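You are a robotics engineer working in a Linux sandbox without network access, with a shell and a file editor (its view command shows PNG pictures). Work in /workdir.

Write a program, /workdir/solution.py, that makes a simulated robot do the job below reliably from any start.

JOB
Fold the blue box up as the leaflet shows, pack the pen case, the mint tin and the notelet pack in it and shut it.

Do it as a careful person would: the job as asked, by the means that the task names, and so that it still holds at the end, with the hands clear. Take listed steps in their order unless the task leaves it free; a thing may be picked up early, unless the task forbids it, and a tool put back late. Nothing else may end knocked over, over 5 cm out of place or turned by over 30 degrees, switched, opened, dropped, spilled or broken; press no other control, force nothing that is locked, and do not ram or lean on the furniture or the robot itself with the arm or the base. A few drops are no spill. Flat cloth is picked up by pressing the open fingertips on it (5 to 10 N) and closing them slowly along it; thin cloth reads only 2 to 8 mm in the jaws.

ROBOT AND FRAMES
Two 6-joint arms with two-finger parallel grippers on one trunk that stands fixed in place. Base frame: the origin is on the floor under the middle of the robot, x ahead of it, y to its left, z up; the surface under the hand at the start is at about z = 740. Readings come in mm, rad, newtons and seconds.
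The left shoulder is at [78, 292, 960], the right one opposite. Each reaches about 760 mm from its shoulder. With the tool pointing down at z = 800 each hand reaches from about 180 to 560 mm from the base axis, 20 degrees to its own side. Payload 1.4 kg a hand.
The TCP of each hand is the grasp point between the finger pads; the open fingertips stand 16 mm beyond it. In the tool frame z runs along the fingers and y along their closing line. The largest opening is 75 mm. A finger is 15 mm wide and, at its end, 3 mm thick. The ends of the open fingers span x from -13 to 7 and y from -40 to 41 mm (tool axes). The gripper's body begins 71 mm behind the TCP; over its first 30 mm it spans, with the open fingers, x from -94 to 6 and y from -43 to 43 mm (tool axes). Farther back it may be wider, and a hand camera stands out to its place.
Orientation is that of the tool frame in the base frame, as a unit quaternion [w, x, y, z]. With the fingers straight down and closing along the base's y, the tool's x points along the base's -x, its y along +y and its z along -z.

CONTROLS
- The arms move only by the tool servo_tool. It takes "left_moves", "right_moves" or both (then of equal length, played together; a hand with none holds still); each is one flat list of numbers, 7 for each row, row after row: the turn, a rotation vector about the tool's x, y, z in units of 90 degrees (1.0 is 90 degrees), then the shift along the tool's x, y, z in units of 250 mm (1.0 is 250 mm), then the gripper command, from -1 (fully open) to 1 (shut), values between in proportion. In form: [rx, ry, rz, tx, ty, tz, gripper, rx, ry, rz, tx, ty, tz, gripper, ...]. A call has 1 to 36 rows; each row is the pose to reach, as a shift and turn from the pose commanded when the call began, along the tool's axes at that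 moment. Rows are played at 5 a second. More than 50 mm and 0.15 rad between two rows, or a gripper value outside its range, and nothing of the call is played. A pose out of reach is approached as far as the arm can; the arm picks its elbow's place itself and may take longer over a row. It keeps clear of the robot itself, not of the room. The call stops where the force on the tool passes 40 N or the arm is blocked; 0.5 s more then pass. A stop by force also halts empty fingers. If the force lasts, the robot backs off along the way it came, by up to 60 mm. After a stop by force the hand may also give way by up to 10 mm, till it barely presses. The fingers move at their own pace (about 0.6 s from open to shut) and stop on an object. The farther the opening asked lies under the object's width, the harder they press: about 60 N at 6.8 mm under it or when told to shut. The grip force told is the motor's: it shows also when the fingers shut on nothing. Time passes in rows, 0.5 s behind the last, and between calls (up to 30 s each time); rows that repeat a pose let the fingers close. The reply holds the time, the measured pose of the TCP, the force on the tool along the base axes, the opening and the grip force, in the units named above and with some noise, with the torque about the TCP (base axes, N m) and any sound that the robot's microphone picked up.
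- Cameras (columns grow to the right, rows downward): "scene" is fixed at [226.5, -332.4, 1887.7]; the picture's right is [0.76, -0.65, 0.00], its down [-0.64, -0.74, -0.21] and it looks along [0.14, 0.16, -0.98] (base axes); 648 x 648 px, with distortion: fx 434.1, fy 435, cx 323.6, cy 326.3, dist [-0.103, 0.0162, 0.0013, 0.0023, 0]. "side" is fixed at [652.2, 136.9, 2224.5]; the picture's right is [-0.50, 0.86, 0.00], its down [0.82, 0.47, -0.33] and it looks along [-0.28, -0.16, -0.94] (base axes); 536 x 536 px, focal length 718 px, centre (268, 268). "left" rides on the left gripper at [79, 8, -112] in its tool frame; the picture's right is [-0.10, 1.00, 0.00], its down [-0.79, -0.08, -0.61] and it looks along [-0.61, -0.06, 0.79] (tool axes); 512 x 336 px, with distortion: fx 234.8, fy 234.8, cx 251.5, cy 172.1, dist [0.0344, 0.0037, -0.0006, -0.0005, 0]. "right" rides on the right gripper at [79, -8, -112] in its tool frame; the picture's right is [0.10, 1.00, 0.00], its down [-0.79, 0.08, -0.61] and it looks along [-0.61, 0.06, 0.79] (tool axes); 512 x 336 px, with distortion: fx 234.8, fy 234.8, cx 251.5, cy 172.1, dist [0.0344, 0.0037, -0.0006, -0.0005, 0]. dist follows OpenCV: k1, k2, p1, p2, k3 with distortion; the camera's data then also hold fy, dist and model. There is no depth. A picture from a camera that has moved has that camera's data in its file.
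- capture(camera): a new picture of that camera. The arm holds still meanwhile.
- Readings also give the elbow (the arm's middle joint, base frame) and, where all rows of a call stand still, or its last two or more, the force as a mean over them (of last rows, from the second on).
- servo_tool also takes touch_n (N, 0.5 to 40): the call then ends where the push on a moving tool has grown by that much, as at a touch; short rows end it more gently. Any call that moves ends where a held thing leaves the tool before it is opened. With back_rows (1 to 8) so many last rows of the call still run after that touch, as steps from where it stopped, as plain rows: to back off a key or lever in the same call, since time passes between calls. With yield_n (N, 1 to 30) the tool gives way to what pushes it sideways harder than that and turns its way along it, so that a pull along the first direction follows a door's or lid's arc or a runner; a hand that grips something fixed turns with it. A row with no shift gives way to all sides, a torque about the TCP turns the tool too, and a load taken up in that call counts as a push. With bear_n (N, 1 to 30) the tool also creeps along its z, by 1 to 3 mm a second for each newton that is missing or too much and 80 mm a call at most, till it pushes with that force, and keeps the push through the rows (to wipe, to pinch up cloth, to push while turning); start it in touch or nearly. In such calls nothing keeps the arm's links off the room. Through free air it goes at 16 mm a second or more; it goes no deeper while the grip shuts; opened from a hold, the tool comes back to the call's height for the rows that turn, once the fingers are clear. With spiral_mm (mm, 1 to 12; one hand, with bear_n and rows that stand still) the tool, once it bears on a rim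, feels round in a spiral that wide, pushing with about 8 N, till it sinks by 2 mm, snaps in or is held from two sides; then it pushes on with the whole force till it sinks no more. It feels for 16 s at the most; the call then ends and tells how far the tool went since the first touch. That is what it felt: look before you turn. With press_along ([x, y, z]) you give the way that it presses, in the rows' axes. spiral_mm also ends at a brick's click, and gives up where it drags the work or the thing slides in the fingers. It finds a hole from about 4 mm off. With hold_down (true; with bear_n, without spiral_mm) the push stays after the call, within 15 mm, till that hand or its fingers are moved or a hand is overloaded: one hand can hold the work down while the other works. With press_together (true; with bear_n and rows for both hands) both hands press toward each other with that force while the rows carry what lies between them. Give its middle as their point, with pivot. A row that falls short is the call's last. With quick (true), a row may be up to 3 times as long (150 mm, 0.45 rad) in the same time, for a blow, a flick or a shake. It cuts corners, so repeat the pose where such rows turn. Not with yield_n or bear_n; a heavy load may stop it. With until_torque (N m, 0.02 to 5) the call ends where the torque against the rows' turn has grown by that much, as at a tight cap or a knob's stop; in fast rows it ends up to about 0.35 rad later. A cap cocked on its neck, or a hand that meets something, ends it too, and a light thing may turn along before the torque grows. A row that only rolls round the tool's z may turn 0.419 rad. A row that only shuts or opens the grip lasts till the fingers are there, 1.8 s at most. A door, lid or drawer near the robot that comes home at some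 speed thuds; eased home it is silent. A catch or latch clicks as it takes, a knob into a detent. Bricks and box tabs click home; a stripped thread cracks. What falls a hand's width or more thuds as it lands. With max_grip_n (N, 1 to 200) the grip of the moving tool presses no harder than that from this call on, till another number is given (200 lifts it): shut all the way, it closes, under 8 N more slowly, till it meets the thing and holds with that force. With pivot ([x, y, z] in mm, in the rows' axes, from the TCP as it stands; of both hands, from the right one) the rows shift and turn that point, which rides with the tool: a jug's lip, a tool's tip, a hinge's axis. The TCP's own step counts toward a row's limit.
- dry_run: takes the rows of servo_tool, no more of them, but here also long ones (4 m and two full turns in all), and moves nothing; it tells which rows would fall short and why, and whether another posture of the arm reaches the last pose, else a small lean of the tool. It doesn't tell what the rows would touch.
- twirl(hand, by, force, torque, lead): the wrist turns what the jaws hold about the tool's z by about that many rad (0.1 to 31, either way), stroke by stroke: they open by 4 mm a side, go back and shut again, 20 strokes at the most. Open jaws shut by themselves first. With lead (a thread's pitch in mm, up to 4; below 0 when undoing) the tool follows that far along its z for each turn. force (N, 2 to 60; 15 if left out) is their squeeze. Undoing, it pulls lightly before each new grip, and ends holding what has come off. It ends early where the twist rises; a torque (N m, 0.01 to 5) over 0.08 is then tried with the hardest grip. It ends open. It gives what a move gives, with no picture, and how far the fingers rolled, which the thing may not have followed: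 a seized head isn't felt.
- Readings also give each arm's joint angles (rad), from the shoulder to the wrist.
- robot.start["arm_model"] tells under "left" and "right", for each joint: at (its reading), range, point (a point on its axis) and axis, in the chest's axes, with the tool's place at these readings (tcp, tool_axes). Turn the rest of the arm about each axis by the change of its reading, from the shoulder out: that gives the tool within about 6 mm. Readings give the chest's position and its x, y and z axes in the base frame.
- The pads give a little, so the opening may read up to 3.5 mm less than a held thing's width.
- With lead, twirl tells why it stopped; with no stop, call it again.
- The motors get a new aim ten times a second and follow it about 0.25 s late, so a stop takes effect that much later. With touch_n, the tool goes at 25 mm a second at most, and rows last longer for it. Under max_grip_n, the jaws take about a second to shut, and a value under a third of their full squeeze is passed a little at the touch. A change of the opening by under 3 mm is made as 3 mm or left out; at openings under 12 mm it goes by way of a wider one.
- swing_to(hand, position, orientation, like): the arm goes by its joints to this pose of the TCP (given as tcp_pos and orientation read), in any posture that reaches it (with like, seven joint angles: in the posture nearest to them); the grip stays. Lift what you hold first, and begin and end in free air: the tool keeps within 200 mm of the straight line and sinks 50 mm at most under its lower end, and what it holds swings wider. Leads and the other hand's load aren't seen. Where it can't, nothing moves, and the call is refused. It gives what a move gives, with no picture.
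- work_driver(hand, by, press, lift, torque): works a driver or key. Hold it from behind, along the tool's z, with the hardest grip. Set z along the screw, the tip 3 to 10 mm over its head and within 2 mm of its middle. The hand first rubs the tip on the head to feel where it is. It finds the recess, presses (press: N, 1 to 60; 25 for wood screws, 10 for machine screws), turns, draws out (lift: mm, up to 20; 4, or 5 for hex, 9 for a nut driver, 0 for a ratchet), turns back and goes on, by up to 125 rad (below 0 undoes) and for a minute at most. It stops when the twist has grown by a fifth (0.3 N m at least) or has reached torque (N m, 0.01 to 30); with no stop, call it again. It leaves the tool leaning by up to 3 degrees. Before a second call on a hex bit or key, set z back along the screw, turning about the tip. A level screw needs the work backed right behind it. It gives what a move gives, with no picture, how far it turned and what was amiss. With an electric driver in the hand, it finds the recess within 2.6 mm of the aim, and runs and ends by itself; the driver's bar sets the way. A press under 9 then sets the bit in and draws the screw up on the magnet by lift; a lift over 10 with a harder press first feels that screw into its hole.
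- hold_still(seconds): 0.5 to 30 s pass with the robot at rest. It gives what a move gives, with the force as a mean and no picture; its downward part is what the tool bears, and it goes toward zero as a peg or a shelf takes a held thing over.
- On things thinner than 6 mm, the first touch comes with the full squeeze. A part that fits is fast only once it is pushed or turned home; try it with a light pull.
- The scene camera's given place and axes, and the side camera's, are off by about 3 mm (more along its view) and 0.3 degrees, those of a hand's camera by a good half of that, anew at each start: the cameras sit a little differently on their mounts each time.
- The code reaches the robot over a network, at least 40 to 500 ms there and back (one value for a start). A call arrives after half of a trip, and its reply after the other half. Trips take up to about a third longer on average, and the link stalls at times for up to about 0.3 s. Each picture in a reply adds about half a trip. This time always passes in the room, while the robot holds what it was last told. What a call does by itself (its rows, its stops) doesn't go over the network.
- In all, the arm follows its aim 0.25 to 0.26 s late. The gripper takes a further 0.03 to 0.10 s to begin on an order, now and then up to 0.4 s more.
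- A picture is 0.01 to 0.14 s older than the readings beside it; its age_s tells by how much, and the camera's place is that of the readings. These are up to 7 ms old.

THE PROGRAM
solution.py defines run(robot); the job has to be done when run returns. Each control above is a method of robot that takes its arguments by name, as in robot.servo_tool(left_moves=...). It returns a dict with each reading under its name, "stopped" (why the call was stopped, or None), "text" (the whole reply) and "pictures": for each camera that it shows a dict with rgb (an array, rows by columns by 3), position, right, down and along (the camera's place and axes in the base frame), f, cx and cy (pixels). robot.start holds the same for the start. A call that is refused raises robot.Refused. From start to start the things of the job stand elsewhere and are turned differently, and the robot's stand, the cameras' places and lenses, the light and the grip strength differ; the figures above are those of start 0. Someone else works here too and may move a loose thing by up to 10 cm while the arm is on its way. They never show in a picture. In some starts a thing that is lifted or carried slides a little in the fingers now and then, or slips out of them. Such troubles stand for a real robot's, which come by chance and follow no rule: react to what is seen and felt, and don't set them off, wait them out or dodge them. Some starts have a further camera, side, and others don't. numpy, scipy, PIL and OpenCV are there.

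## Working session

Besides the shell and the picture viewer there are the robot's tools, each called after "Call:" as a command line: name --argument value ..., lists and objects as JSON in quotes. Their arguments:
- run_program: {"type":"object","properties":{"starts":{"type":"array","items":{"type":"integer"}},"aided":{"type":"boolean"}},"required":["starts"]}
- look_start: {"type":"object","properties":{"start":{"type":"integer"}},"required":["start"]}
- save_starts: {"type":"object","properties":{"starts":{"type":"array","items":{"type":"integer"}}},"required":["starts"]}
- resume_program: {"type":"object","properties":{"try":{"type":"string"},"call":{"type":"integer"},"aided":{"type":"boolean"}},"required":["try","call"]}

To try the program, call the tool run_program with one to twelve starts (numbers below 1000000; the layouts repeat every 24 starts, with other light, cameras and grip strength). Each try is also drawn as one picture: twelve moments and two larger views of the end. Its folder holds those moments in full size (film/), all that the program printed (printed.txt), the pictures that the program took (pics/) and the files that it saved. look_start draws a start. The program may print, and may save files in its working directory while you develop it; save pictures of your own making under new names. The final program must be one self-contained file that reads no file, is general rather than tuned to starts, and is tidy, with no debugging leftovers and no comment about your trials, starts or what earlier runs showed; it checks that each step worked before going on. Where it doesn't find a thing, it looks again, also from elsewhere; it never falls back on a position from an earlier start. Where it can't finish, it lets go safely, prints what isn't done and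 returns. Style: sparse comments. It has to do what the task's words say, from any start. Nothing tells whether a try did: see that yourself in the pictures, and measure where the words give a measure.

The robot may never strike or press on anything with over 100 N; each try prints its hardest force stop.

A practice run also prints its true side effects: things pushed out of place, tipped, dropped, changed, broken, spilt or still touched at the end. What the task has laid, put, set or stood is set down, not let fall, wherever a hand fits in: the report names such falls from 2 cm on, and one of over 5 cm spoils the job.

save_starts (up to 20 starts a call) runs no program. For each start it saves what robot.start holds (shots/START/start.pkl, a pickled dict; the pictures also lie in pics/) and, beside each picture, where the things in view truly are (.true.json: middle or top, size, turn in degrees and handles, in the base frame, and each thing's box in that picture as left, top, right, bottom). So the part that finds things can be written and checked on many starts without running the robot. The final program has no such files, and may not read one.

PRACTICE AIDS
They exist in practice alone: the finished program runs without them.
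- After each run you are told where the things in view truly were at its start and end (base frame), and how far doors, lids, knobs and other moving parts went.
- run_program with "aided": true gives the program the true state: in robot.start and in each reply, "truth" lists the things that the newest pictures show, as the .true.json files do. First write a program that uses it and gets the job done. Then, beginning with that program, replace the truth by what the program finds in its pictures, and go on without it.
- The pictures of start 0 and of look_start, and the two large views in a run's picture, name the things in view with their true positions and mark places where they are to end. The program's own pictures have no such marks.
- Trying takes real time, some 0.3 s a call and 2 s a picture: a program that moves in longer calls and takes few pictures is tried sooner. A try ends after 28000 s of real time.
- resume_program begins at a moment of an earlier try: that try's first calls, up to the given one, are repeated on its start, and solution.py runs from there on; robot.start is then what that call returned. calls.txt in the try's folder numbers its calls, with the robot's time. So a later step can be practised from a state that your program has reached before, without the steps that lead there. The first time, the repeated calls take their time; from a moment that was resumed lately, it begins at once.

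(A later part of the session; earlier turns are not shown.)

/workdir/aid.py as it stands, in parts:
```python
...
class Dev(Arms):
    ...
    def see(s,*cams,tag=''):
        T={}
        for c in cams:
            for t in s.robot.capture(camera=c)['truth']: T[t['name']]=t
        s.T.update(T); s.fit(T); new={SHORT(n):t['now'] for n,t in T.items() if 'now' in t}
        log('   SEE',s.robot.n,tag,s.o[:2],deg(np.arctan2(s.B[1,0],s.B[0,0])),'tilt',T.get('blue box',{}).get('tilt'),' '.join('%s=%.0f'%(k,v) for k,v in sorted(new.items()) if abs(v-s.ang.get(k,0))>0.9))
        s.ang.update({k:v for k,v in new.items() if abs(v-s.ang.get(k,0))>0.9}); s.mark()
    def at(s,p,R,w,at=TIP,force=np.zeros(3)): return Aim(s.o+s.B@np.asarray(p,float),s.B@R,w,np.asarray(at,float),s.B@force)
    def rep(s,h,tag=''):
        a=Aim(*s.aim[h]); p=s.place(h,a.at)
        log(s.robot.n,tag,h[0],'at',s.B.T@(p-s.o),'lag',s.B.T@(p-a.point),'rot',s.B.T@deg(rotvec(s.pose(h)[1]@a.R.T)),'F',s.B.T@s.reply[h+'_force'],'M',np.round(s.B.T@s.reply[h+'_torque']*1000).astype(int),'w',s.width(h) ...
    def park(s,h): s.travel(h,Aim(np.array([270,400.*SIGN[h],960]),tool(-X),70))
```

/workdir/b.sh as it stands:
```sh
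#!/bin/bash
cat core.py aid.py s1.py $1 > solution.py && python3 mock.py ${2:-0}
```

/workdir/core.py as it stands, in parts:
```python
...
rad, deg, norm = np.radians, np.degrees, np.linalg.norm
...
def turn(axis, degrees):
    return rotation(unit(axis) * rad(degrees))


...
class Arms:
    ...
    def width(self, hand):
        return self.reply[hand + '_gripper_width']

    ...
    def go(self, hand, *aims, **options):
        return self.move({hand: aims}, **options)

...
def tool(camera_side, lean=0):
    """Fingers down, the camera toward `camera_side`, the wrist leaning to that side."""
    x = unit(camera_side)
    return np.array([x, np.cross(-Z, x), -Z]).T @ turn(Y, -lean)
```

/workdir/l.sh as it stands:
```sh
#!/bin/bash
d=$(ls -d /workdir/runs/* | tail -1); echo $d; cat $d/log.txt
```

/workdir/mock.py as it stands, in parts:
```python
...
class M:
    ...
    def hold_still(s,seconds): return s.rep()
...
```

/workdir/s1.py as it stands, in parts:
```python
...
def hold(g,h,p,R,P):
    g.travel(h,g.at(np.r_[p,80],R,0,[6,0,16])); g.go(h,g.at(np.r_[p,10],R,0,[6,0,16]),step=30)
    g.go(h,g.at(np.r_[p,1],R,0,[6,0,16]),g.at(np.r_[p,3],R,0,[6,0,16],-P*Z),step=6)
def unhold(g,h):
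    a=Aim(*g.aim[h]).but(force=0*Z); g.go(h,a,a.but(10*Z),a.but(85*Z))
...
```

```bash
cd /workdir && cat e12.py; cat runs/022_start0/log.txt | tail -70; cat mock.py; cat runs/026_start0/log.txt
```

```text
def run(robot):
    g=Dev(robot,resume=('021_start0',216))
    hold(g,'left',[0,-125],tool(-Y+0.5*X,25),15)
    ear2(g,'right',1,1,2,88,3); ear2(g,'right',1,1,48)
    unhold(g,'left'); hold(g,'right',[0,125],tool(Y,30),15)
    ear2(g,'left',-1,-1,70); ear2(g,'left',1,-1,2)
    unhold(g,'right'); g.park('right'); h='left'
    hinge=np.array([0,-143,1.5])
    raise_flap(g,h,hinge,-Y,50,X,15,d=16); g.see('side')
ear 1 1 [  4.8 -37.7]
221 ear pinch r at [ 97.4 136.8  26.1] lag [1.4 6.6 2.1] rot [ 1.4 -0.6 -0. ] F [-0.1 -0.7  0. ] M [ -9  70 -70] w 2.2 30.7
223 ('ear', 1, 1) r at [50.1 90.9 26. ] lag [-5.4  1.1  2. ] rot [ 0.2  0.7 -0.9] F [-0.6  1.6  0.3] M [ 198  107 -130] w 2.2 31.1
   SEE 224  [365.5  25. ] 164.3 tilt 0 RBE=87 RS=90
   SEE 227  [365.2  25. ] 164.4 tilt 0 RBE=45 RS=86
ear 1 1 [-51.5  12.1]
229 ear pinch r at [ 76.4 109.5  24.8] lag [1.2 1.2 0.8] rot [ 0.1 -1.  -0. ] F [-0.5 -0.4  1.1] M [-175  107   10] w 2.2 30.9
231 ('ear', 1, 1) r at [80.6 61.  23.5] lag [-1.5 -1.6 -0.5] rot [-0.1 -0.1 -0.9] F [ 0.3 -0.4  0.2] M [ 564  210 -170] w 2.6 32.0
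   SEE 232  [366.   23.4] 164.8 tilt 0 FW=-1 RBE=147 RS=87
   SEE 235  [366.   23.4] 164.8 tilt 0 FW=-0 RBE=86
ear -1 -1 [ 37.  -60.7]
241 ear pinch l at [ -58.8 -102.1   25.2] lag [-0.8  0.6  1.2] rot [0.4 0.2 0.2] F [-3.   0.1  0.8] M [185 -33  20] w 2.6 31.4
243 ('ear', -1, -1) l at [-75.4 -52.9  24.3] lag [ 0.5 -0.6  0.3] rot [-1.5  0.1 -1.6] F [2.6 0.8 0.3] M [-479  -68 -100] w 2.6 31.7
   SEE 244  [366.   23.3] 164.8 tilt 0 BW=-2 L=2 LFE=148 LS=88
   SEE 247  [366.   23.3] 164.8 tilt 0 BW=-0 L=0 LFE=88 LS=86
ear 1 -1 [-60.7  17.7]
249 ear pinch l at [  96.4 -118.7   23.2] lag [-0.1 -0.4 -0.8] rot [-0.   0.1 -0. ] F [-0.3 -0.1 -0.3] M [ 32 -43 -10] w 2.2 31.3
251 ('ear', 1, -1) l at [ 79.6 -59.2  24.2] lag [-2.5  3.4  0.2] rot [0.3 0.4 0.4] F [1.3 2.  0.7] M [-266  104  110] w 2.2 31.8
   SEE 252  [365.8  23.4] 164.8 tilt 0 RFE=148 RS=89
   SEE 255  [365.8  23.4] 164.8 tilt 0 RFE=88 RS=87
261 shut l at [   8.3 -131.4   -3.8] lag [ 8.3 -4.4 -6.8] rot [-0.5 -1.6  0.1] F [ 1.5 -0.1 25. ] M [612 -41   0] w 63.0 14.2
263 tilted l at [   5.7 -132.3   -3.3] lag [ 5.7 -5.3 -6.3] rot [ 0.2 -1.1  0.5] F [ 0.8 -2.3 19.1] M [434   4  40] w 48.0 15.2
   SEE 264  [365.   22.2] 164.9 tilt 0 IW=14 WT=24
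   SEE 266  [364.   20.2] 164.9 tilt 0 IW=-1 WT=7
269 shut l at [   4.4 -141.4   -2.1] lag [ 4.4 -4.4 -5.1] rot [-0.7 -1.1  0.2] F [ 1.7 -0.1 17.8] M [501  63 120] w 48.6 12.4
271 tilted l at [   3.8 -145.8    4. ] lag [ 3.8 -8.8  1. ] rot [-0.9 -0.8  0.7] F [-0.2 -0.1 16.5] M [380 -63  90] w 35.8 20.7
   SEE 272  [364.2  21.8] 165.0 tilt 0 IW=28 WT=17
   SEE 274  [364.   21.2] 164.9 tilt 0 IW=10 WT=8
277 shut l at [   4.7 -140.3   -1.6] lag [ 4.7 -3.3 -4.6] rot [-0.3 -0.9  0.2] F [ 0.1  0.5 15.1] M [459 -11 150] w 46.1 9.8
279 tilted l at [   4.6 -142.9    5.5] lag [ 4.6 -5.9  2.5] rot [-1.2 -0.7  0.4] F [ 2.1 -1.7 16.9] M [309  83  80] w 30.7 20.9
   SEE 280  [364.   22.6] 165.0 tilt 0 IW=50 WT=14
   SEE 282  [363.2  19.8] 165.0 tilt 0 IW=23 WT=9
285 shut l at [   4.3 -135.3   -1.7] lag [ 4.3  1.7 -4.7] rot [ 0.4 -0.7  0.3] F [-2.2  1.7 16.8] M [694  -1  10] w 40.0 8.8
287 tilted l at [   4.  -128.8   -7.1] lag [  4.    8.2 -10.1] rot [ 3.  -0.7  0.3] F [ 0.6 -0.3 12.5] M [130 -59 -20] w 2.2 33.6
   SEE 288  [363.4  22.2] 165.1 tilt 0 IW=99 WT=20
   SEE 289  [363.4  22.2] 165.1 tilt 0 
import sys,runpy,os,numpy as np,dev,rig1
from rig1 import fk,ik,rotv,joints,SIGN
class M:
    Refused=RuntimeError
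    def __init__(s,n):
        s.start=dev.start(n); s.start['truth']=list(dev.truth(n).values())
        s.p={h:fk(h,joints(s.start,h))[:2] for h in SIGN}; s.w={h:75 for h in SIGN}; s.n=0
    def rep(s):
        r=dict(s.start); r['text']=''; s.n+=1
        for h in SIGN: r[h+'_joint angles']=np.insert(ik(h,*s.p[h]),2,0); r[h+'_tcp_pos']=s.p[h][0]; r[h+'_gripper_width']=s.w[h]
        return r
    def servo_tool(s,**k):
        for h in SIGN:
            if h+'_moves' in k:
                m=np.reshape(k[h+'_moves'],(-1,7)); p,R=s.p[h]; r=m[-1]
                d=np.diff(np.r_[np.zeros((1,7)),m],axis=0); assert np.linalg.norm(d[:,3:6],axis=1).max()<0.2 and len(m)<=36
                s.p[h]=(p+R@r[3:6]*250,R@rotv(r[:3]*np.pi/2)); s.w[h]=(1-r[6])*37.5
        return s.rep()
    def capture(s,camera): return s.start
    def hold_still(s,seconds): return s.rep()
m=M(int(sys.argv[1])); src=os.path.abspath('solution.py'); os.makedirs('/tmp/mock',exist_ok=True); os.chdir('/tmp/mock')
if os.path.exists('log.txt'): os.remove('log.txt')
runpy.run_path(src)['run'](m); print('mock ok',m.n)
309  l at [  0.5 -91.4  42.9] lag [ 0.5  1.7 -0.1] rot [ 0.5 -0.5 -0.6] F [-1.3 -5.6 -2.5] M [ 39  11 -40] w 0.0 0.0
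   SEE 310  [363.4  20.8] 164.4 tilt 0 FW=91 LFE=92 RFE=92
311 (42, 55, 46) l at [  -0.8 -114.6   20. ] lag [ -0.8 -21.6 -22. ] rot [-6.2 -0.3  1.5] F [ -0.3 -11.   -2.6] M [-267  -12  -30] w 45.1 0.0
   SEE 312  [364.2  18. ] 163.7 tilt 3 BW=3 LFE=104 RFE=110 RS=86
  !! 313 ['stopped in row 3 (right hand): the force on the tool passed its limit at 40 N (the readings are from after the stop); the commanded pose is now the me']
313 (42, 35, 46) l at [ -6.5 -99.5  47.8] lag [0. 0. 0.] rot [0. 0. 0.] F [ 1.5 -0.1  3.1] M [-33  42  50] w 46.1 0.4
   SEE 314  [365.   14.4] 162.8 tilt 0 BW=0 FW=62 IW=78 LBE=85 LFE=88 LS=84 RFE=88 RS=85 WT=16
315 (41, 18, 42) l at [  2.6 -87.3  36.7] lag [ 2.6  5.7 -4.3] rot [ 2.5 -0.8  0.1] F [ 0.3 -6.7  0.8] M [-60  23 -20] w 43.5 1.9
   SEE 316  [365.   13.6] 162.8 tilt 0 FW=91 IW=79 LFE=95 RFE=96
317 (38, 0, 38) l at [  3.  -87.3  38.3] lag [3.  5.7 0.3] rot [ 3.3 -0.9  0.2] F [ 4.2 -8.3  7.7] M [106 -72 -60] w 38.4 2.3
   SEE 318  [365.   13.4] 162.8 tilt 0 IW=92 LFE=98 RFE=100
319 (26, 0, 33) l at [  2.8 -87.9  25.2] lag [ 2.8  5.1 -0.8] rot [ 2.2 -0.6  0.2] F [ 2.7 -5.6  8.4] M [-228   -8   10] w 32.6 3.6
   SEE 320  [365.   13.4] 162.8 tilt 0 IW=112 LFE=91 RFE=92 RS=86
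  !! 321 ['stopped in row 2 (left hand): the held thing left the tool; the commanded pose is now the measured one']
321 (16, 0, 28) l at [ -3.9 -77.1  25. ] lag [0. 0. 0.] rot [0. 0. 0.] F [-1.3 -0.3  0.6] M [ 55 -77 -30] w 27.5 3.8
   SEE 322  [365.   13.4] 162.8 tilt 0 FW=90 IW=118 LFE=90 LS=86 RFE=90
323 (16, 0, 20) l at [ -2.7 -65.   20.7] lag [-2.7 28.   4.7] rot [ 6.   0.2 -0.9] F [ 5.4 -4.6 12.2] M [-165   -9   60] w 19.8 8.8
   SEE 324  [360.  -10.4] 160.9 tilt 0 IW=124 LS=86 WT=29
325 shut l at [  2.3 -87.2  20.6] lag [2.3 5.8 4.6] rot [ 1.5 -0.2  0.1] F [ 3.3 -1.3  9.6] M [-31 -32 140] w 14.4 18.1
   SEE 327  [360.  -10.6] 160.9 tilt 0 RS=87 WT=44
328 shut l at [  3.  -91.   18.6] lag [3.  2.  2.6] rot [ 0.1 -0.4 -0. ] F [ 2.7 -0.   8. ] M [-350 -121  -20] w 8.0 59.6
   SEE 329  [360.  -11.2] 160.9 tilt 0 IW=123 LS=88 WT=56
   SEE 333  [361.6  -4.8] 161.2 tilt 0 FW=52 IW=72 LFE=88 LS=86 RFE=88 WT=26
   SEE 335  [361.6  -4.8] 161.2 tilt 0 
```

```bash
cd /workdir && cat flat.py dev.py cal2.py; ls runs/022_start0 runs/027_start0
```

```text
from l0 import *; from dev import *
from scipy.optimize import least_squares
from scipy.spatial import cKDTree
from scipy.ndimage import map_coordinates
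HALF=[(0,-193.3),(36.5,-193.3),(37.5,-196.5),(69.5,-196.5),(70.5,-193.3),(90.5,-193.3),(94,-146.5),(94,-139.6),(96.8,-139.6),(96.8,-88.3),(99.6,-88.3),(99.6,-148.3),(132.5,-148.3),(142.8,-128),(142.8,-88.3),(144.5,-88.3),(144.5,88.3),(142.8,88.3),(142.8,125),(132.5,143.7),(99.6,143.7),(99.6,88.3),(96.5,88.3),(96.5,139.6),(92.1,139.6),(92.1,147),(100,148.5),(108,154),(117,164),(125,177),(132,190),(132,291),(92.1,306),(92.1,312.7),(87,312.7),(75,352.7),(0,352.7)]
SLOT=[(34.5,-87.5),(34.5,-82.5),(72.5,-82.5),(72.5,-87.5),(34.5,-87.5)]
def outline():
    P=[];N=[]
    for poly in(HALF,SLOT):
        for a,b in zip(poly,poly[1:]):
            a=np.array(a);b=np.array(b);L=np.linalg.norm(b-a);n=int(L*2)+1
            for t in (np.arange(n)+.5)/n: P.append(a+(b-a)*t);N.append([(b-a)[1]/L,-(b-a)[0]/L])
    P=np.array(P);N=np.array(N);return np.r_[P,P*[-1,1]],np.r_[N,N*[-1,1]]
OP,ON=outline();TREE=cKDTree(OP)
def edgepts(rgb):
    f=cv2.GaussianBlur(rgb.astype(np.float32),(0,0),0.8)
    b=(f[...,2]-f[...,0])/(f[...,2]+f[...,0]+10)
    m=(b>0.14).astype(np.uint8)
    cs=[c[:,0] for c in cv2.findContours(m,cv2.RETR_LIST,cv2.CHAIN_APPROX_NONE)[0] if len(c)>20]
    p=np.concatenate(cs).astype(float)
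    r=f[...,0];gx=cv2.Sobel(r,-1,1,0);gy=cv2.Sobel(r,-1,0,1)
    S=lambda im,q:map_coordinates(im,[q[...,1],q[...,0]],order=1,mode='nearest')
    n=np.c_[S(gx,p),S(gy,p)];n/=np.linalg.norm(n,axis=1)[:,None]+1e-6
    o=S(r,p+n*3);i=S(r,p-n*3)
    H,W=r.shape
    k=(o>1.9*i)&(o>60)&(S(b,p-n*3)>0.2)&(p[:,0]>3)&(p[:,1]>3)&(p[:,0]<W-4)&(p[:,1]<H-4)
    p=p[k];n=n[k];t=np.arange(-3,3.1,.5);pr=S(r,p[:,None]+n[:,None]*t[:,None]);d=np.clip(np.diff(pr,axis=1),0,None)**2
    return p+n*((d*(t[1:]-.25)).sum(1)/(d.sum(1)+1e-9))[:,None]
def undist(c,p):
    K=np.array([[c['f'],0,c['cx']],[0,c.get('fy',c['f']),c['cy']],[0,0,1]])
    q=cv2.undistortPoints(p.reshape(-1,1,2),K,np.array(c.get('dist',np.zeros(5)),float)).reshape(-1,2);return np.c_[q,np.ones(len(q))]
def fitcam(c,bc,th,off=0):
    p=edgepts(c['rgb'])[::2];q=undist(c,p+off);R0=Rot.from_matrix(np.array([c['right'],c['down'],c['along']]).T).as_matrix();B=rz(th)
    piv=R0@[0,0,137.]
    def pts(x):
        D=rotv(x[3:]/200);R=D@R0;o=c['position']+piv-D@piv+x[:3]
        d=q@R.T@B;ob=(o-np.r_[bc,0])@B
        t=(741.5-ob[2])/np.minimum(d[:,2],-0.05);return ob+d*t[:,None],d,t,o,R
    def res(x,i=None):
        P,d,t,_,_=pts(x)
        if i is None: i=TREE.query(P[:,:2])[1]
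        return (((P[:,:2]-OP[i])*ON[i]).sum(1)-1.4*np.abs((d[:,:2]*ON[i]).sum(1)/d[:,2]))*150/np.maximum(t,150)
    x=np.zeros(6)
    for sc in [10]*4+[4]*4+[1.5]*4+[.6]*3:
        P=pts(x)[0];ds,i=TREE.query(P[:,:2]);k=ds<sc*5+3
        s=least_squares(lambda x:np.r_[res(x,i)[k],x*0.03*sc],x,loss='cauchy',f_scale=sc,max_nfev=4);x=s.x
    r=res(x);sd=np.sqrt(np.diag(np.linalg.inv(s.jac.T@s.jac)))
    fitcam.H=s.jac.T@s.jac;return x,pts(x),r,sd
if __name__=='__main__':
    np.set_printoptions(precision=1,suppress=True,linewidth=200)
    out=[];allp=[]
    for s in(0,13,9):
        bc,th=flatpose(truth(s))
        for h,cmd,r in pickle.load(open(f'runs/004_start{s}/log.pkl','rb'))[1:]:
            try: x,P,res,sd=fitcam(r['pictures'][h],bc,th)
            except Exception as e: print(e);continue
            c=r['pictures'][h];Rc=Rot.from_matrix(np.array([c['right'],c['down'],c['along']]).T).as_matrix()
            st=start(s);c0=st['pictures'][h];m=st['arm_model'][h];p0,R0=fk(h,np.delete(m['at'],2))[:2]
            Rt=Rc@(R0.T@Rot.from_matrix(np.array([c0['right'],c0['down'],c0['along']]).T).as_matrix()).T;pt=c['position']-Rt@R0.T@(c0['position']-p0)
            r[h+'_tcp_pos']=pt;q=ik(h,pt,Rt)
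            if 0: print(h[0],'err',x[:3],np.degrees(x[3:]/200),'med %.2f in %.2f sd %.1f'%(np.median(abs(res)),(abs(res)<1).mean(),sd.max()),'trk',np.array(r[h+'_tcp_pos'])-cmd[0],np.degrees(q-ik(h,*cmd)))
            out.append(dict(x=x,H=fitcam.H,s=s,h=h,q=q,o=P[3],R=P[4],sd=sd,inl=(abs(res)<1).mean(),cmd=cmd,r={k:v for k,v in r.items() if k!='pictures'},cam={k:v for k,v in r['pictures'][h].items() if k!='rgb'}))
            if (abs(res)<1).mean()>.7:
                i=TREE.query(P[0][:,:2])[1];d=P[1];k=P[2]<230
                allp.append((P[0][:,:2]-ON[i]*1.4*np.abs((d[:,:2]*ON[i]).sum(1)/d[:,2])[:,None])[k])
    pickle.dump((out,np.concatenate(allp)),open('cal.pkl','wb'))
import pickle, json, glob, numpy as np, cv2
def project(c,P):
    d=np.asarray(P,float)-c['position']
    z=d@np.asarray(c['along']); x=d@np.asarray(c['right'])/z; y=d@np.asarray(c['down'])/z
    if c.get('dist') is not None:
        k1,k2,p1,p2,k3=c['dist']; r=x*x+y*y; g=1+r*(k1+r*(k2+r*k3))
        x,y=x*g+2*p1*x*y+p2*(r+2*x*x), y*g+p1*(r+2*y*y)+2*p2*x*y
    return np.stack([c['f']*x+c['cx'],c.get('fy',c['f'])*y+c['cy']],-1)
def ray(c,p):
    K=np.array([[c['f'],0,c['cx']],[0,c.get('fy',c['f']),c['cy']],[0,0,1]])
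    q=cv2.undistortPoints(np.array(p,float).reshape(-1,1,2),K,np.array(c.get('dist',np.zeros(5)),float)).reshape(2)
    d=q[0]*np.array(c['right'])+q[1]*np.array(c['down'])+np.array(c['along']); return d/np.linalg.norm(d)
def tri(obs):
    A=np.zeros((3,3));b=np.zeros(3)
    for c,p in obs:
        d=ray(c,p);M=np.eye(3)-np.outer(d,d);A+=M;b+=M@c['position']
    return np.linalg.solve(A,b)
def start(s): return pickle.load(open(f'/workdir/shots/{s}/start.pkl','rb'))
def truth(s):
    T={}
    for f in glob.glob(f'/workdir/shots/{s}/pics/*.true.json'):
        for t in json.load(open(f))['things']: T[t['name']]=t
    return T
def load(p):
    c=json.load(open(p.replace('.png','.json'))); c={k:(np.array(v) if isinstance(v,list) else v) for k,v in c.items()}; c['rgb']=cv2.imread(p)[:,:,::-1].copy(); return c
def rect(c,o,u,v,w,h):
    i,j=np.meshgrid(np.arange(w),np.arange(h))
    P=np.asarray(o,float)+i[...,None]*np.asarray(u,float)+j[...,None]*np.asarray(v,float)
    m=project(c,P).astype(np.float32)
    return cv2.remap(c['rgb'],m[...,0],m[...,1],cv2.INTER_CUBIC)
PIV={'back wall':(0,91.6),'front wall':(0,-91.6),'inner wall':(0,-146.5),'left back ear':(-121.2,88.3),'left front ear':(-121.2,-88.3),'left lid wing':(-92.1,226.3),'left side':(-96.5,0),'lid':(0,139.6),'lid flap':(0,312.7),'right back ear':(121.2,88.3),'right front ear':(121.2,-88.3),'right lid wing':(92.1,226.3),'right side':(96.5,0),'wall top':(0,-139.6)}
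def flatpose(T):
    A=[(0,0)];B=[T['blue box']['centre'][:2]]
    for n,p in PIV.items():
        if 'blue box '+n in T: A.append(p);B.append(T['blue box '+n]['pivot'][:2])
    A=np.array(A);B=np.array(B);a=A-A.mean(0);b=B-B.mean(0)
    th=np.arctan2((a[:,0]*b[:,1]-a[:,1]*b[:,0]).sum(),(a*b).sum());R=np.array([[np.cos(th),-np.sin(th)],[np.sin(th),np.cos(th)]])
    return B.mean(0)-R@A.mean(0),th
from flat import *
np.set_printoptions(precision=2,suppress=True,linewidth=200)
out,allp=pickle.load(open('cal.pkl','rb'))
def grav(h,q):
    p,R,P,A=fk(h,q)
    ms=[(1.2,(P[1]+P[2])/2,1),(0.9,(P[2]+P[3])/2,2),(0.45,(P[3]+P[4])/2,3),(0.4,P[4]+R[:,2]*10,4),(0.7,P[4]+R[:,2]*75,5)]
    return np.array([sum(np.cross(c-P[j],[0,0,-9.81*m])@A[j] for m,c,k in ms if k>=j)/1000 for j in range(6)])
for a,o in zip([None]+out,out):
    p,R=o['cmd'];h=o['h']
    p0,R0=a['cmd'] if a and a['h']==h else (np.array([250,430.*SIGN[h],1000]),DOWN)
    Q=[ik(h,p0+(p-p0)*t,R0@rotv(logR(R0.T@R)*t)) for t in np.linspace(0,1,40)]
    z=Q[0].copy()
    for q in Q: z=np.clip(z,q-.01,q+.01)
    o['dir']=(Q[-1]-z)/.01
for s in(0,13,9):
  for h in SIGN:
    O=[o for o in out if o['s']==s and o['h']==h and o['sd'].max()<4 and o['inl']>.4]
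    X=np.array([o['x'] for o in O]);print(s,h,len(O),'mean',X.mean(0)[:3],np.degrees(X.mean(0)[3:]/200),'sd',X.std(0)[:3],np.degrees(X.std(0)[3:]/200))
    G=[grav(h,o['q']) for o in O]
    def errs(y):
        E=[]
        for o,g in zip(O,G):
            p0,R0=fk(h,o['q'])[:2];c=o['cam'];Rc=Rot.from_matrix(np.array([c['right'],c['down'],c['along']]).T).as_matrix()
            p,R=fk(h,o['q']+np.radians(y[:6]+y[12:18]*g+y[18:24]*o['dir']))[:2]
            R2=R@rotv(np.radians(y[9:12]))@R0.T@Rc;o2=p+R@(R0.T@(c['position']-p0)+y[6:9])
            E.append(np.r_[o2+R2[:,2]*137-o['o']-o['R'][:,2]*137,200*logR(R2@o['R'].T)])
        return np.array(E)
    Ls=[np.linalg.cholesky(np.linalg.inv(np.linalg.inv(o['H'])*0.5+np.eye(6)*.3**2)).T for o in O]
    for name,pr in(('sag',[2]*6+[1.5]*3+[.2]*3+[.2]*6+[.3]*6),):
        f=lambda y:np.r_[np.concatenate([L@e for L,e in zip(Ls,errs(y))]),y/pr]
        y=least_squares(f,np.zeros(24),loss='soft_l1',x_scale=pr,max_nfev=15).x;E=errs(y)
        print('   ',name,'rms',E.std(0),y[:12],y[12:] if name=='sag' else '')
runs/022_start0:
calls.txt
film
film.png
log.txt
pics
printed.txt
solution.py
states.pkl

runs/027_start0:
calls.txt
film
film.png
log.txt
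pics
printed.txt
solution.py
states.pkl
```

```bash
cd /workdir && cat > e18.py <<'EOF'
def run(robot):
    g=Dev(robot,resume=('022_start0',266)); h='left'; R0=tool(X,15); sy=np.sign(R0[1,1])
    def A(f,w,v=-126,dz=0,F=0,cmd=None): return g.at([-5,v,3+dz],turn(-X,f)@R0,w if cmd is None else cmd,[6,sy*w/2,16],-F*Z)
    for k in range(4):
        g.go(h,A(-2,75,dz=8),step=25,max_grip_n=11)
        g.go(h,A(-2,75,dz=-1),A(-2,75,F=27),step=6)
        g.go(h,A(-2,66,F=27,cmd=0),rest=2); g.rep(h,'shut'); w=g.width(h)
        if w<25: break
        g.go(h,A(25,w-4,F=24,cmd=0),swing=4); g.rep(h,'t25'); g.see(h); w=g.width(h)
        if w<25: break
        g.go(h,A(50,w-4,F=20,cmd=0),swing=4); g.reply=g.robot.hold_still(seconds=4); g.rep(h,'tilted'); g.see(h); w=g.width(h)
        if w<25: break
        g.go(h,A(25,w+4,F=20,cmd=0),A(25,w+4,F=10),A(20,70,F=10),A(20,75),swing=5); g.see(h)
    g.see(h)
EOF
./b.sh e18.py
```

```text
mock ok 3
```

Call:
resume_program --try "022_start0" --call 266 --aided true

```text
start 0: the program ran to its end; ended at 709 s after 26 calls; force stops 0; side effects: welcome roll is still touched; welcome inner is still touched; picture: runs/028_start0/film.png
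truly, at the start (base frame, mm): blue box middle [401.0, -12.0, 741.0], turned 161.0 degrees; pen case middle [265.0, -463.0, 750.0], turned 86.0 degrees; blue box inside top [400.0, -13.0, 743.0], turned 161.0 degrees; mint tin middle [258.0, 321.0, 750.0], turned -10.0 degrees; notelet pack middle [460.0, 296.0, 749.0], turned -165.0 degrees; blue box right front ear middle [324.0, 138.0, 741.0], turned to -0.0 degrees (shut 90.0, open 0.0); blue box wall top middle [447.0, 124.0, 741.0], turned to -0.0 degrees (shut 90.0, open 0.0); blue box inner wall middle [455.0, 149.0, 741.0], turned to 0.0 degrees (shut 90.0, open 0.0); blue box front wall middle [438.0, 98.0, 741.0], turned to -0.0 degrees (shut 90.0, open 0.0); blue box right side middle [287.0, 27.0, 741.0], turned to 0.0 degrees (shut 90.0, open 0.0); blue box right back ear middle [250.0, -83.0, 741.0], turned to 0.0 degrees (shut 90.0, open 0.0); blue box back wall middle [364.0, -122.0, 741.0], turned to -0.0 degrees (shut 90.0, open 0.0); blue box right lid wing middle [223.0, -194.0, 741.0], turned to 0.0 degrees (shut 90.0, open 0.0); blue box left front ear middle [553.0, 61.0, 741.0], turned to -0.0 degrees (shut 90.0, open 0.0); blue box lid middle [329.0, -226.0, 741.0], turned to 0.0 degrees (shut 90.0, open 0.0); blue box left side middle [515.0, -50.0, 741.0], turned to 0.0 degrees (shut 90.0, open 0.0)
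truly, at the end (base frame, mm): blue box middle [374.0, -8.0, 742.0], turned 171.0 degrees; pen case middle [265.0, -463.0, 750.0], turned 86.0 degrees; blue box inside top [374.0, -10.0, 743.0], turned 171.0 degrees; mint tin middle [258.0, 321.0, 750.0], turned -10.0 degrees; notelet pack middle [460.0, 296.0, 749.0], turned -165.0 degrees; blue box inner wall middle [396.0, 126.0, 767.0], turned to 74.9 degrees (shut 90.0, open 0.0); blue box wall top middle [397.0, 133.0, 744.0], turned to 38.0 degrees (shut 90.0, open 0.0); blue box front wall middle [393.0, 106.0, 741.0], turned to -0.1 degrees (shut 90.0, open 0.0); blue box left front ear middle [457.0, 70.0, 768.0], turned to 87.4 degrees (shut 90.0, open 0.0); blue box right front ear middle [321.0, 91.0, 767.0], turned to 87.4 degrees (shut 90.0, open 0.0); blue box left side middle [472.0, -23.0, 766.0], turned to 85.7 degrees (shut 90.0, open 0.0); blue box right side middle [278.0, 8.0, 766.0], turned to 86.7 degrees (shut 90.0, open 0.0); blue box left back ear middle [431.0, -109.0, 767.0], turned to 85.0 degrees (shut 90.0, open 0.0); blue box right back ear middle [290.0, -86.0, 767.0], turned to 85.7 degrees (shut 90.0, open 0.0); blue box back wall middle [356.0, -122.0, 742.0], turned to -0.0 degrees (shut 90.0, open 0.0); blue box lid flap middle [322.0, -336.0, 741.0], turned to 0.0 degrees (shut 90.0, open 0.0)
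truly, parts that move: blue box right front ear turns from 90 (shut) to 0 (open) degrees: -0 at the start, -0 to 148.5 on the way, 87.4 at the end; blue box wall top turns from 90 (shut) to 0 (open) degrees: -0 at the start, -0 to 38.6 on the way, 38 at the end; blue box inner wall turns from 90 (shut) to 0 (open) degrees: 0 at the start, -1.2 to 74.9 on the way, 74.9 at the end; blue box front wall turns from 90 (shut) to 0 (open) degrees: -0 at the start, -1.1 to 0.5 on the way, -0.1 at the end; blue box right side turns from 90 (shut) to 0 (open) degrees: 0 at the start, 0 to 89.5 on the way, 86.7 at the end; blue box right back ear turns from 90 (shut) to 0 (open) degrees: 0 at the start, 0 to 147.2 on the way, 85.7 at the end; blue box back wall turns from 90 (shut) to 0 (open) degrees: -0 at the start, -2.4 to 0.2 on the way, -0 at the end; blue box right lid wing turns from 90 (shut) to 0 (open) degrees: 0 at the start, 0 to 0.5 on the way, 0.4 at the end
```

```bash
cd /workdir && ./l.sh
```

```text
/workdir/runs/028_start0
269 shut l at [   0.9 -128.2   -3.5] lag [ 5.9 -2.2 -6.5] rot [-0.6 -1.4 -0.1] F [ 2.4  0.  24.2] M [859   4  40] w 63.7 10.3
270 t25 l at [  -0.8 -128.8   -1.6] lag [ 4.2 -2.8 -4.6] rot [ 0.9 -0.9  0.4] F [-0.9 -2.6 21.2] M [ 512 -131  -10] w 57.0 7.7
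   SEE 271  [364.4  21.8] 165.1 tilt 0 IW=13 WT=26
273 tilted l at [   1.6 -130.     0.3] lag [ 6.6 -4.  -2.7] rot [ 1.  -0.5  2.1] F [ 2.1 -3.5 20.5] M [602 419 -40] w 39.4 7.5
   SEE 274  [369.4  11.4] 168.3 tilt 0 IW=25 LFE=91 LS=92 WT=35
   SEE 276  [369.6   2.6] 167.8 tilt 0 FW=-1 IW=11 LFE=88 LS=86 WT=12
279 shut l at [   2.  -128.6   -3.9] lag [ 7.  -2.6 -6.9] rot [-0.6 -1.3 -0. ] F [ 0.1  0.5 22.4] M [695 -44  30] w 59.5 11.2
280 t25 l at [  -0.8 -129.8   -2.2] lag [ 4.2 -3.8 -5.2] rot [-0.  -0.8  0.5] F [-0.4 -2.1 17.7] M [242  63  30] w 49.0 5.5
   SEE 281  [369.4   2.6] 167.8 tilt 0 IW=26 WT=30
283 tilted l at [   0.5 -130.6    1.5] lag [ 5.5 -4.6 -1.5] rot [ 1.3 -0.6  2.1] F [ 2.4 -4.7 20.2] M [344 208  30] w 33.3 7.2
   SEE 284  [375.4  -5.2] 171.0 tilt 0 IW=58 LBE=85 LFE=94 LS=92 WT=26
   SEE 286  [374.  -10.4] 171.0 tilt 0 IW=32 LFE=88 LS=86 WT=12
289 shut l at [   2.4 -125.4   -3.7] lag [ 7.4  0.6 -6.7] rot [-0.3 -1.3 -0.1] F [ 0.   1.7 22.6] M [615  78  90] w 48.3 4.6
290 t25 l at [   0.7 -118.6   -6.4] lag [ 5.7  7.4 -9.4] rot [ 2.7 -0.9  0.8] F [ 2.7 -2.6 20.2] M [ 310 -103   70] w 18.2 0.0
   SEE 291  [374.6  -7.6] 170.9 tilt 0 IW=72 WT=39
   SEE 292  [374.4  -7.6] 170.9 tilt 0 IW=74
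```

```bash
cd /workdir && cat > e19.py <<'EOF'
def run(robot):
    g=Dev(robot,resume=('022_start0',266)); h='left'; R0=tool(X,15); sy=np.sign(R0[1,1])
    def A(f,w,v=-122,dz=0,F=0,cmd=None): return g.at([10,v,3+dz],turn(-X,f)@R0,w if cmd is None else cmd,[6,sy*w/2,16],-F*Z)
    g.go(h,A(-2,75,-126,dz=8),step=25,max_grip_n=11)
    g.go(h,A(-2,75,-126,dz=-1),A(-2,75,-126,F=27),step=6)
    g.go(h,A(-2,66,-126,F=27,cmd=0),rest=2); g.rep(h,'shut'); w=g.width(h)
    g.go(h,A(33,w-6,-126,F=24,cmd=0),swing=4); g.reply=g.robot.hold_still(seconds=6); g.rep(h,'tilted'); g.see(h); w=g.width(h)
    g.go(h,A(33,w,-126,F=12,cmd=0),A(30,75,-126,F=12),A(30,75,-126),A(10,75,-140,25)); g.see(h)
    hold(g,'right',[0,55],tool(Y,35),22); g.see(h)
    def B(v,z,t,w,F=np.zeros(3),cmd=None): return g.at([20,v,z],turn(X,t)@R0,w if cmd is None else cmd,[6,-sy*w/2,16],F)
    g.go(h,B(-205,30,50,40),B(-205,5,50,40)); g.rep(h); g.see(h)
    def S(t,r,tilt,w,f,cmd=None):
        c,s=np.cos(rad(t)),np.sin(rad(t)); return B(-91.6-r*c-1.5*s,1.5+r*s-1.5*c,tilt,w,f*np.array([0,s,c]),cmd)
    g.go(h,B(-180,5,50,40),step=8); g.rep(h); g.see('right')
    g.go(h,S(15,66,50,40,2),step=8); g.rep(h); g.see('right')
    g.go(h,S(38,64,50,40,3),step=8); g.rep(h); g.see('right')
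    g.go(h,S(65,64,25,40,3),S(90,62,0,40,4),step=8); g.rep(h); g.see('right')
    g.go(h,S(90,62,0,3,4,0),rest=2,max_grip_n=200); g.rep(h); g.see('right')
    g.go(h,B(-91,63,-15,3,Y-15*Z,0)); g.rep(h); g.see('right')
    unhold(g,'right'); g.park('right'); g.see(h)
    for t in(25,40,55,65):
        g.go(h,B(-93+13*np.sin(rad(t)),49.5+14*np.cos(rad(t)),-t,3,-25*Z,0),swing=4); g.rep(h,t); g.see(h)
    g.robot.hold_still(seconds=4); g.see(h,'side')
EOF
./b.sh e19.py
```

```text
mock ok 23
```

Call:
resume_program --try "022_start0" --call 266 --aided true

```text
start 0: the program crashed; ended at 713 s after 33 calls; force stops 0; side effects: welcome inner is still touched; picture: runs/029_start0/film.png
truly, at the start (base frame, mm): blue box middle [401.0, -12.0, 741.0], turned 161.0 degrees; pen case middle [265.0, -463.0, 750.0], turned 86.0 degrees; blue box inside top [400.0, -13.0, 743.0], turned 161.0 degrees; mint tin middle [258.0, 321.0, 750.0], turned -10.0 degrees; notelet pack middle [460.0, 296.0, 749.0], turned -165.0 degrees; blue box right front ear middle [324.0, 138.0, 741.0], turned to -0.0 degrees (shut 90.0, open 0.0); blue box wall top middle [447.0, 124.0, 741.0], turned to -0.0 degrees (shut 90.0, open 0.0); blue box inner wall middle [455.0, 149.0, 741.0], turned to 0.0 degrees (shut 90.0, open 0.0); blue box front wall middle [438.0, 98.0, 741.0], turned to -0.0 degrees (shut 90.0, open 0.0); blue box right side middle [287.0, 27.0, 741.0], turned to 0.0 degrees (shut 90.0, open 0.0); blue box right back ear middle [250.0, -83.0, 741.0], turned to 0.0 degrees (shut 90.0, open 0.0); blue box back wall middle [364.0, -122.0, 741.0], turned to -0.0 degrees (shut 90.0, open 0.0); blue box right lid wing middle [223.0, -194.0,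 741.0], turned to 0.0 degrees (shut 90.0, open 0.0); blue box left front ear middle [553.0, 61.0, 741.0], turned to -0.0 degrees (shut 90.0, open 0.0); blue box lid middle [329.0, -226.0, 741.0], turned to 0.0 degrees (shut 90.0, open 0.0); blue box left side middle [515.0, -50.0, 741.0], turned to 0.0 degrees (shut 90.0, open 0.0)
truly, at the end (base frame, mm): blue box middle [358.0, -65.0, 742.0], turned 176.0 degrees; pen case middle [269.0, -483.0, 750.0], turned 84.0 degrees; blue box inside top [358.0, -67.0, 743.0], turned 176.0 degrees; mint tin middle [258.0, 321.0, 750.0], turned -10.0 degrees; notelet pack middle [460.0, 296.0, 749.0], turned -165.0 degrees; blue box inner wall middle [366.0, 56.0, 766.0], turned to 6.6 degrees (shut 90.0, open 0.0); blue box front wall middle [366.0, 51.0, 741.0], turned to 0.2 degrees (shut 90.0, open 0.0); blue box wall top middle [367.0, 73.0, 744.0], turned to 122.2 degrees (shut 90.0, open 0.0); blue box right front ear middle [295.0, 29.0, 767.0], turned to 88.1 degrees (shut 90.0, open 0.0); blue box left front ear middle [433.0, 20.0, 768.0], turned to 87.6 degrees (shut 90.0, open 0.0); blue box right side middle [260.0, -58.0, 766.0], turned to 86.5 degrees (shut 90.0, open 0.0); blue box left side middle [456.0, -71.0, 766.0], turned to 85.4 degrees (shut 90.0, open 0.0); blue box right back ear middle [281.0, -150.0, 768.0], turned to 85.9 degrees (shut 90.0, open 0.0); blue box left back ear middle [423.0, -160.0, 768.0], turned to 85.2 degrees (shut 90.0, open 0.0); blue box back wall middle [350.0, -180.0, 742.0], turned to -0.5 degrees (shut 90.0, open 0.0); blue box lid flap middle [335.0, -396.0, 742.0], turned to 0.0 degrees (shut 90.0, open 0.0)
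truly, parts that move: blue box right front ear turns from 90 (shut) to 0 (open) degrees: -0 at the start, -0 to 89.5 on the way, 88.1 at the end; blue box wall top turns from 90 (shut) to 0 (open) degrees: -0 at the start, -0 to 122.2 on the way, 122.2 at the end; blue box inner wall turns from 90 (shut) to 0 (open) degrees: 0 at the start, -4.8 to 12.6 on the way, 6.6 at the end; blue box front wall turns from 90 (shut) to 0 (open) degrees: -0 at the start, -0.2 to 89 on the way, 0.2 at the end; blue box right side turns from 90 (shut) to 0 (open) degrees: 0 at the start, 0 to 86.8 on the way, 86.5 at the end; blue box right back ear turns from 90 (shut) to 0 (open) degrees: 0 at the start, 0 to 86 on the way, 85.9 at the end; blue box back wall turns from 90 (shut) to 0 (open) degrees: -0 at the start, -0.5 to 0.1 on the way, -0.5 at the end; blue box right lid wing turns from 90 (shut) to 0 (open) degrees: 0 at the start, 0 to 0 on the way, 0 at the end
Traceback (most recent call last):
  File "solution.py", line 319, in run
    g.go(h,B(-93+13*np.sin(rad(t)),49.5+14*np.cos(rad(t)),-t,3,-25*Z,0),swing=4); g.rep(h,t); g.see(h)
    ~~~~^^^^^^^^^^^^^^^^^^^^^^^^^^^^^^^^^^^^^^^^^^^^^^^^^^^^^^^^^^^^^^^^^^^^^^^^
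  File "solution.py", line 169, in go
    return self.move({hand: aims}, **options)
           ~~~~~~~~~^^^^^^^^^^^^^^^^^^^^^^^^^
  File "solution.py", line 228, in move
    s.aim={h:Aim(*v) for h,v in s.aim.items()}; return Arms.move(s,*a,**k)
                                                       ~~~~~~~~~^^^^^^^^^^
  File "solution.py", line 150, in move
    raise Failed('a pose is out of reach')
<run_path>.Failed: a pose is out of reach
```

```bash
cd /workdir && ./l.sh
```

```text
/workdir/runs/029_start0
269 shut l at [  16.7 -129.2   -3.6] lag [ 6.7 -3.2 -6.6] rot [-0.5 -1.4 -0.2] F [ 0.7  0.5 23.1] M [580   1  10] w 64.0 8.1
271 tilted l at [  14.4 -131.6   -2.9] lag [ 4.4 -5.6 -5.9] rot [ 0.  -0.9  0.5] F [ 0.1 -2.6 19.4] M [354  -8   0] w 48.0 6.8
   SEE 272  [363.4  18.8] 165.1 tilt 0 IW=13 WT=30
   SEE 274  [362.4  15.2] 165.1 tilt 0 IW=-1 WT=11
   SEE 278  [362.4  15.2] 165.1 tilt 0 
279  l at [  20.8 -204.4    6.2] lag [0.8 0.6 1.2] rot [-0.3 -0.3 -0.2] F [4.8 3.6 2.5] M [  3 -10   0] w 41.9 0.1
   SEE 280  [362.4  15.2] 165.1 tilt 0 
281  l at [  18.2 -186.     3.5] lag [-1.8 -6.  -1.5] rot [-0.6  0.1  0.3] F [-0.9 -1.6 -0.4] M [ -5  19 -30] w 39.0 0.8
   SEE 282  [362.4  15.2] 165.1 tilt 0 WT=12
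283  l at [  15.8 -161.5   18.2] lag [-4.2 -5.8  1.1] rot [-0.5  0.5  0.6] F [-1.2 -3.4 -0.4] M [-58 -15   0] w 39.0 0.9
   SEE 284  [362.4  15.2] 165.1 tilt 0 FW=9 IW=5 WT=22
285  l at [  15.6 -147.5   39.5] lag [-4.4 -4.5 -0.2] rot [-0.3  0.6  0.3] F [-3.1 -6.6 -3.8] M [-64  45 -40] w 39.0 1.3
   SEE 286  [362.4  15.2] 165.1 tilt 0 FW=28
287  l at [ 14.6 -84.   68.2] lag [-5.4  9.1  4.7] rot [ 2.6  1.5 -0.5] F [-0.8 -3.1  0.9] M [  3 -51 -90] w 39.0 0.8
   SEE 288  [362.4  15.2] 165.1 tilt 0 FW=89 IW=4 LFE=90 RFE=90 WT=20
289  l at [ 14.5 -90.5  76.1] lag [-5.5  2.6 12.6] rot [-0.3  1.3 -0.3] F [ 0.8 -1.7  7.8] M [-339  613  120] w 2.2 59.4
   SEE 290  [362.2  14.6] 165.2 tilt 0 FW=87 IW=-5 WT=9
291  l at [  16.1 -104.8   68. ] lag [ -3.9 -13.8   5. ] rot [-3.   0.9 -0.3] F [-3.  -3.6 13.6] M [ -98   57 -180] w 2.2 60.6
   SEE 292  [362.2  14.6] 165.2 tilt 0 FW=61 IW=11 LFE=88 RFE=88 WT=37
  !! 293 ['right hand out of reach, approached as far as the arm can: row 6 (row 6: the arm would meet the other arm; short by 5.0 mm and 0.0 rad)']
   SEE 295  [362.6  13.2] 165.9 tilt 0 FW=57 WT=41
296 25 l at [ 25.5 -79.4  26.7] lag [  5.5   8.1 -35.5] rot [ 4.1 -0.2  4.1] F [ 3.8 -4.5  8.3] M [-84 866 150] w 2.2 59.9
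   SEE 297  [355.8 -33.6] 171.3 tilt 0 FW=0 WT=101
298 40 l at [ 22.  -86.6  22.1] lag [  2.   -2.  -38.1] rot [2.4 0.2 3.8] F [-2.2 -2.6 10.5] M [-279   38  130] w 2.2 59.9
   SEE 299  [358.  -64.6] 176.2 tilt 0 IW=7 WT=122
```

```bash
cd /workdir && cat > e20.py <<'EOF'
def run(robot):
    g=Dev(robot,resume=('029_start0',297)); h='left'; R0=tool(X,15); sy=np.sign(R0[1,1])
    def B(v,z,t,w,F=np.zeros(3),cmd=None): return g.at([20,v,z],turn(X,t)@R0,w if cmd is None else cmd,[6,-sy*w/2,16],F)
    g.o=np.array([365,20,740.]); g.B=turn(Z,165)
    g.go(h,B(-138,25,-10,3,-3*Z,0),step=15); g.see(h)
    g.go(h,B(-147,23,20,3,cmd=0),B(-160,18,20,30),rest=1); g.go(h,B(-185,80,20,30)); g.see(h)
    hold(g,'right',[0,65],tool(Y,35),22); g.see(h)
    g.go(h,B(-175,50,45,70),B(-165,4,45,70)); g.rep(h); g.see('right')
    g.go(h,B(-142,3,45,70,2*Y),step=8); g.rep(h); g.see('right')
    g.go(h,B(-142,3,45,3,cmd=0),rest=1,max_grip_n=30); g.rep(h); g.see('right')
    def S(t,r,tilt,w,f,cmd=None):
        c,s=np.cos(rad(t)),np.sin(rad(t)); return B(-91.6-r*c-1.5*s,1.5+r*s-1.5*c,tilt,w,f*np.array([0,s,c]),cmd)
    g.go(h,*[S(t,54,45-0.7*t,3,4,0) for t in(20,40,60,80)],step=8); g.robot.hold_still(seconds=3); g.rep(h); g.see('right')
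    g.go(h,S(45,54,0,3,0,0),S(40,62,0,30,0),rest=1); g.go(h,B(-150,110,0,30)); g.see('right')
    g.go(h,B(-165,90,25,75),B(-145,20,25,75)); g.go(h,B(-125,28,25,75,2*Y),B(-112,36,25,75,3*Y),B(-93,38,30,75,5*Y),step=12); g.rep(h); g.see('right')
    for z,t,w,f in((38,36,60,0),(38,34,42,0),(38,15,39,2),(38,0,38,3),(26,0,38,6),(18,0,38,6)):
        g.go(h,B(-93,z,t,w,5*Y-f*Z),step=6); g.rep(h,(z,t,w)); g.see('right')
    g.go(h,B(-93,18,0,10,-3*Z,0),rest=2,max_grip_n=22); g.rep(h,'shut'); g.see('right')
    g.go(h,B(-93,18,0,10,-3*Z,0),rest=2,max_grip_n=200); g.rep(h,'shut'); g.see('right')
    g.go(h,B(-93,18,0,10),B(-103,18,0,30),rest=2); g.go(h,B(-103,100,0,30)); g.see('right',h)
EOF
./b.sh e20.py
```

```text
mock ok 25
```

Call:
resume_program --try "029_start0" --call 297 --aided true

```text
start 0: the program ran to its end; ended at 757 s after 44 calls; force stops 0; side effects: welcome is still touched; welcome front is still touched; welcome roll is still touched; welcome inner is still touched; picture: runs/030_start0/film.png
truly, at the start (base frame, mm): blue box middle [401.0, -12.0, 741.0], turned 161.0 degrees; pen case middle [265.0, -463.0, 750.0], turned 86.0 degrees; blue box inside top [400.0, -13.0, 743.0], turned 161.0 degrees; mint tin middle [258.0, 321.0, 750.0], turned -10.0 degrees; notelet pack middle [460.0, 296.0, 749.0], turned -165.0 degrees; blue box right front ear middle [324.0, 138.0, 741.0], turned to -0.0 degrees (shut 90.0, open 0.0); blue box wall top middle [447.0, 124.0, 741.0], turned to -0.0 degrees (shut 90.0, open 0.0); blue box inner wall middle [455.0, 149.0, 741.0], turned to 0.0 degrees (shut 90.0, open 0.0); blue box front wall middle [438.0, 98.0, 741.0], turned to -0.0 degrees (shut 90.0, open 0.0); blue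 box right side middle [287.0, 27.0, 741.0], turned to 0.0 degrees (shut 90.0, open 0.0); blue box right back ear middle [250.0, -83.0, 741.0], turned to 0.0 degrees (shut 90.0, open 0.0); blue box back wall middle [364.0, -122.0, 741.0], turned to -0.0 degrees (shut 90.0, open 0.0); blue box right lid wing middle [223.0, -194.0, 741.0], turned to 0.0 degrees (shut 90.0, open 0.0); blue box left front ear middle [553.0, 61.0, 741.0], turned to -0.0 degrees (shut 90.0, open 0.0); blue box lid middle [329.0, -226.0, 741.0], turned to 0.0 degrees (shut 90.0, open 0.0); blue box left side middle [515.0, -50.0, 741.0], turned to 0.0 degrees (shut 90.0, open 0.0)
truly, at the end (base frame, mm): blue box middle [359.0, 4.0, 763.0], turned 165.0 degrees; pen case middle [265.0, -463.0, 750.0], turned 86.0 degrees; blue box inside top [358.0, 2.0, 764.0], turned 165.0 degrees; mint tin middle [258.0, 321.0, 750.0], turned -10.0 degrees; notelet pack middle [460.0, 296.0, 749.0], turned -165.0 degrees; blue box inner wall middle [379.0, 78.0, 838.0], turned to 8.3 degrees (shut 90.0, open 0.0); blue box wall top middle [385.0, 103.0, 830.0], turned to 87.1 degrees (shut 90.0, open 0.0); blue box back wall middle [329.0, -105.0, 741.0], turned to 13.5 degrees (shut 90.0, open 0.0); blue box front wall middle [384.0, 98.0, 806.0], turned to 56.0 degrees (shut 90.0, open 0.0); blue box right front ear middle [313.0, 100.0, 808.0], turned to 88.2 degrees (shut 90.0, open 0.0); blue box right back ear middle [266.0, -68.0, 766.0], turned to 85.8 degrees (shut 90.0, open 0.0); blue box left back ear middle [403.0, -105.0, 767.0], turned to 85.2 degrees (shut 90.0, open 0.0); blue box left front ear middle [446.0, 64.0, 808.0], turned to 87.8 degrees (shut 90.0, open 0.0); blue box right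 side middle [263.0, 24.0, 786.0], turned to 86.9 degrees (shut 90.0, open 0.0); blue box left side middle [452.0, -27.0, 786.0], turned to 85.8 degrees (shut 90.0, open 0.0); blue box lid middle [300.0, -212.0, 741.0], turned to -0.1 degrees (shut 90.0, open 0.0)
truly, parts that move: blue box right front ear turns from 90 (shut) to 0 (open) degrees: -0 at the start, -0 to 94.8 on the way, 88.2 at the end; blue box wall top turns from 90 (shut) to 0 (open) degrees: -0 at the start, -0 to 100.6 on the way, 87.1 at the end; blue box inner wall turns from 90 (shut) to 0 (open) degrees: 0 at the start, -4.8 to 12.6 on the way, 8.3 at the end; blue box front wall turns from 90 (shut) to 0 (open) degrees: -0 at the start, -0.2 to 90.7 on the way, 56 at the end; blue box right side turns from 90 (shut) to 0 (open) degrees: 0 at the start, 0 to 90.4 on the way, 86.9 at the end; blue box right back ear turns from 90 (shut) to 0 (open) degrees: 0 at the start, 0 to 86 on the way, 85.8 at the end; blue box back wall turns from 90 (shut) to 0 (open) degrees: -0 at the start, -0.5 to 13.5 on the way, 13.5 at the end; blue box right lid wing turns from 90 (shut) to 0 (open) degrees: 0 at the start, 0 to 0 on the way, 0 at the end
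```

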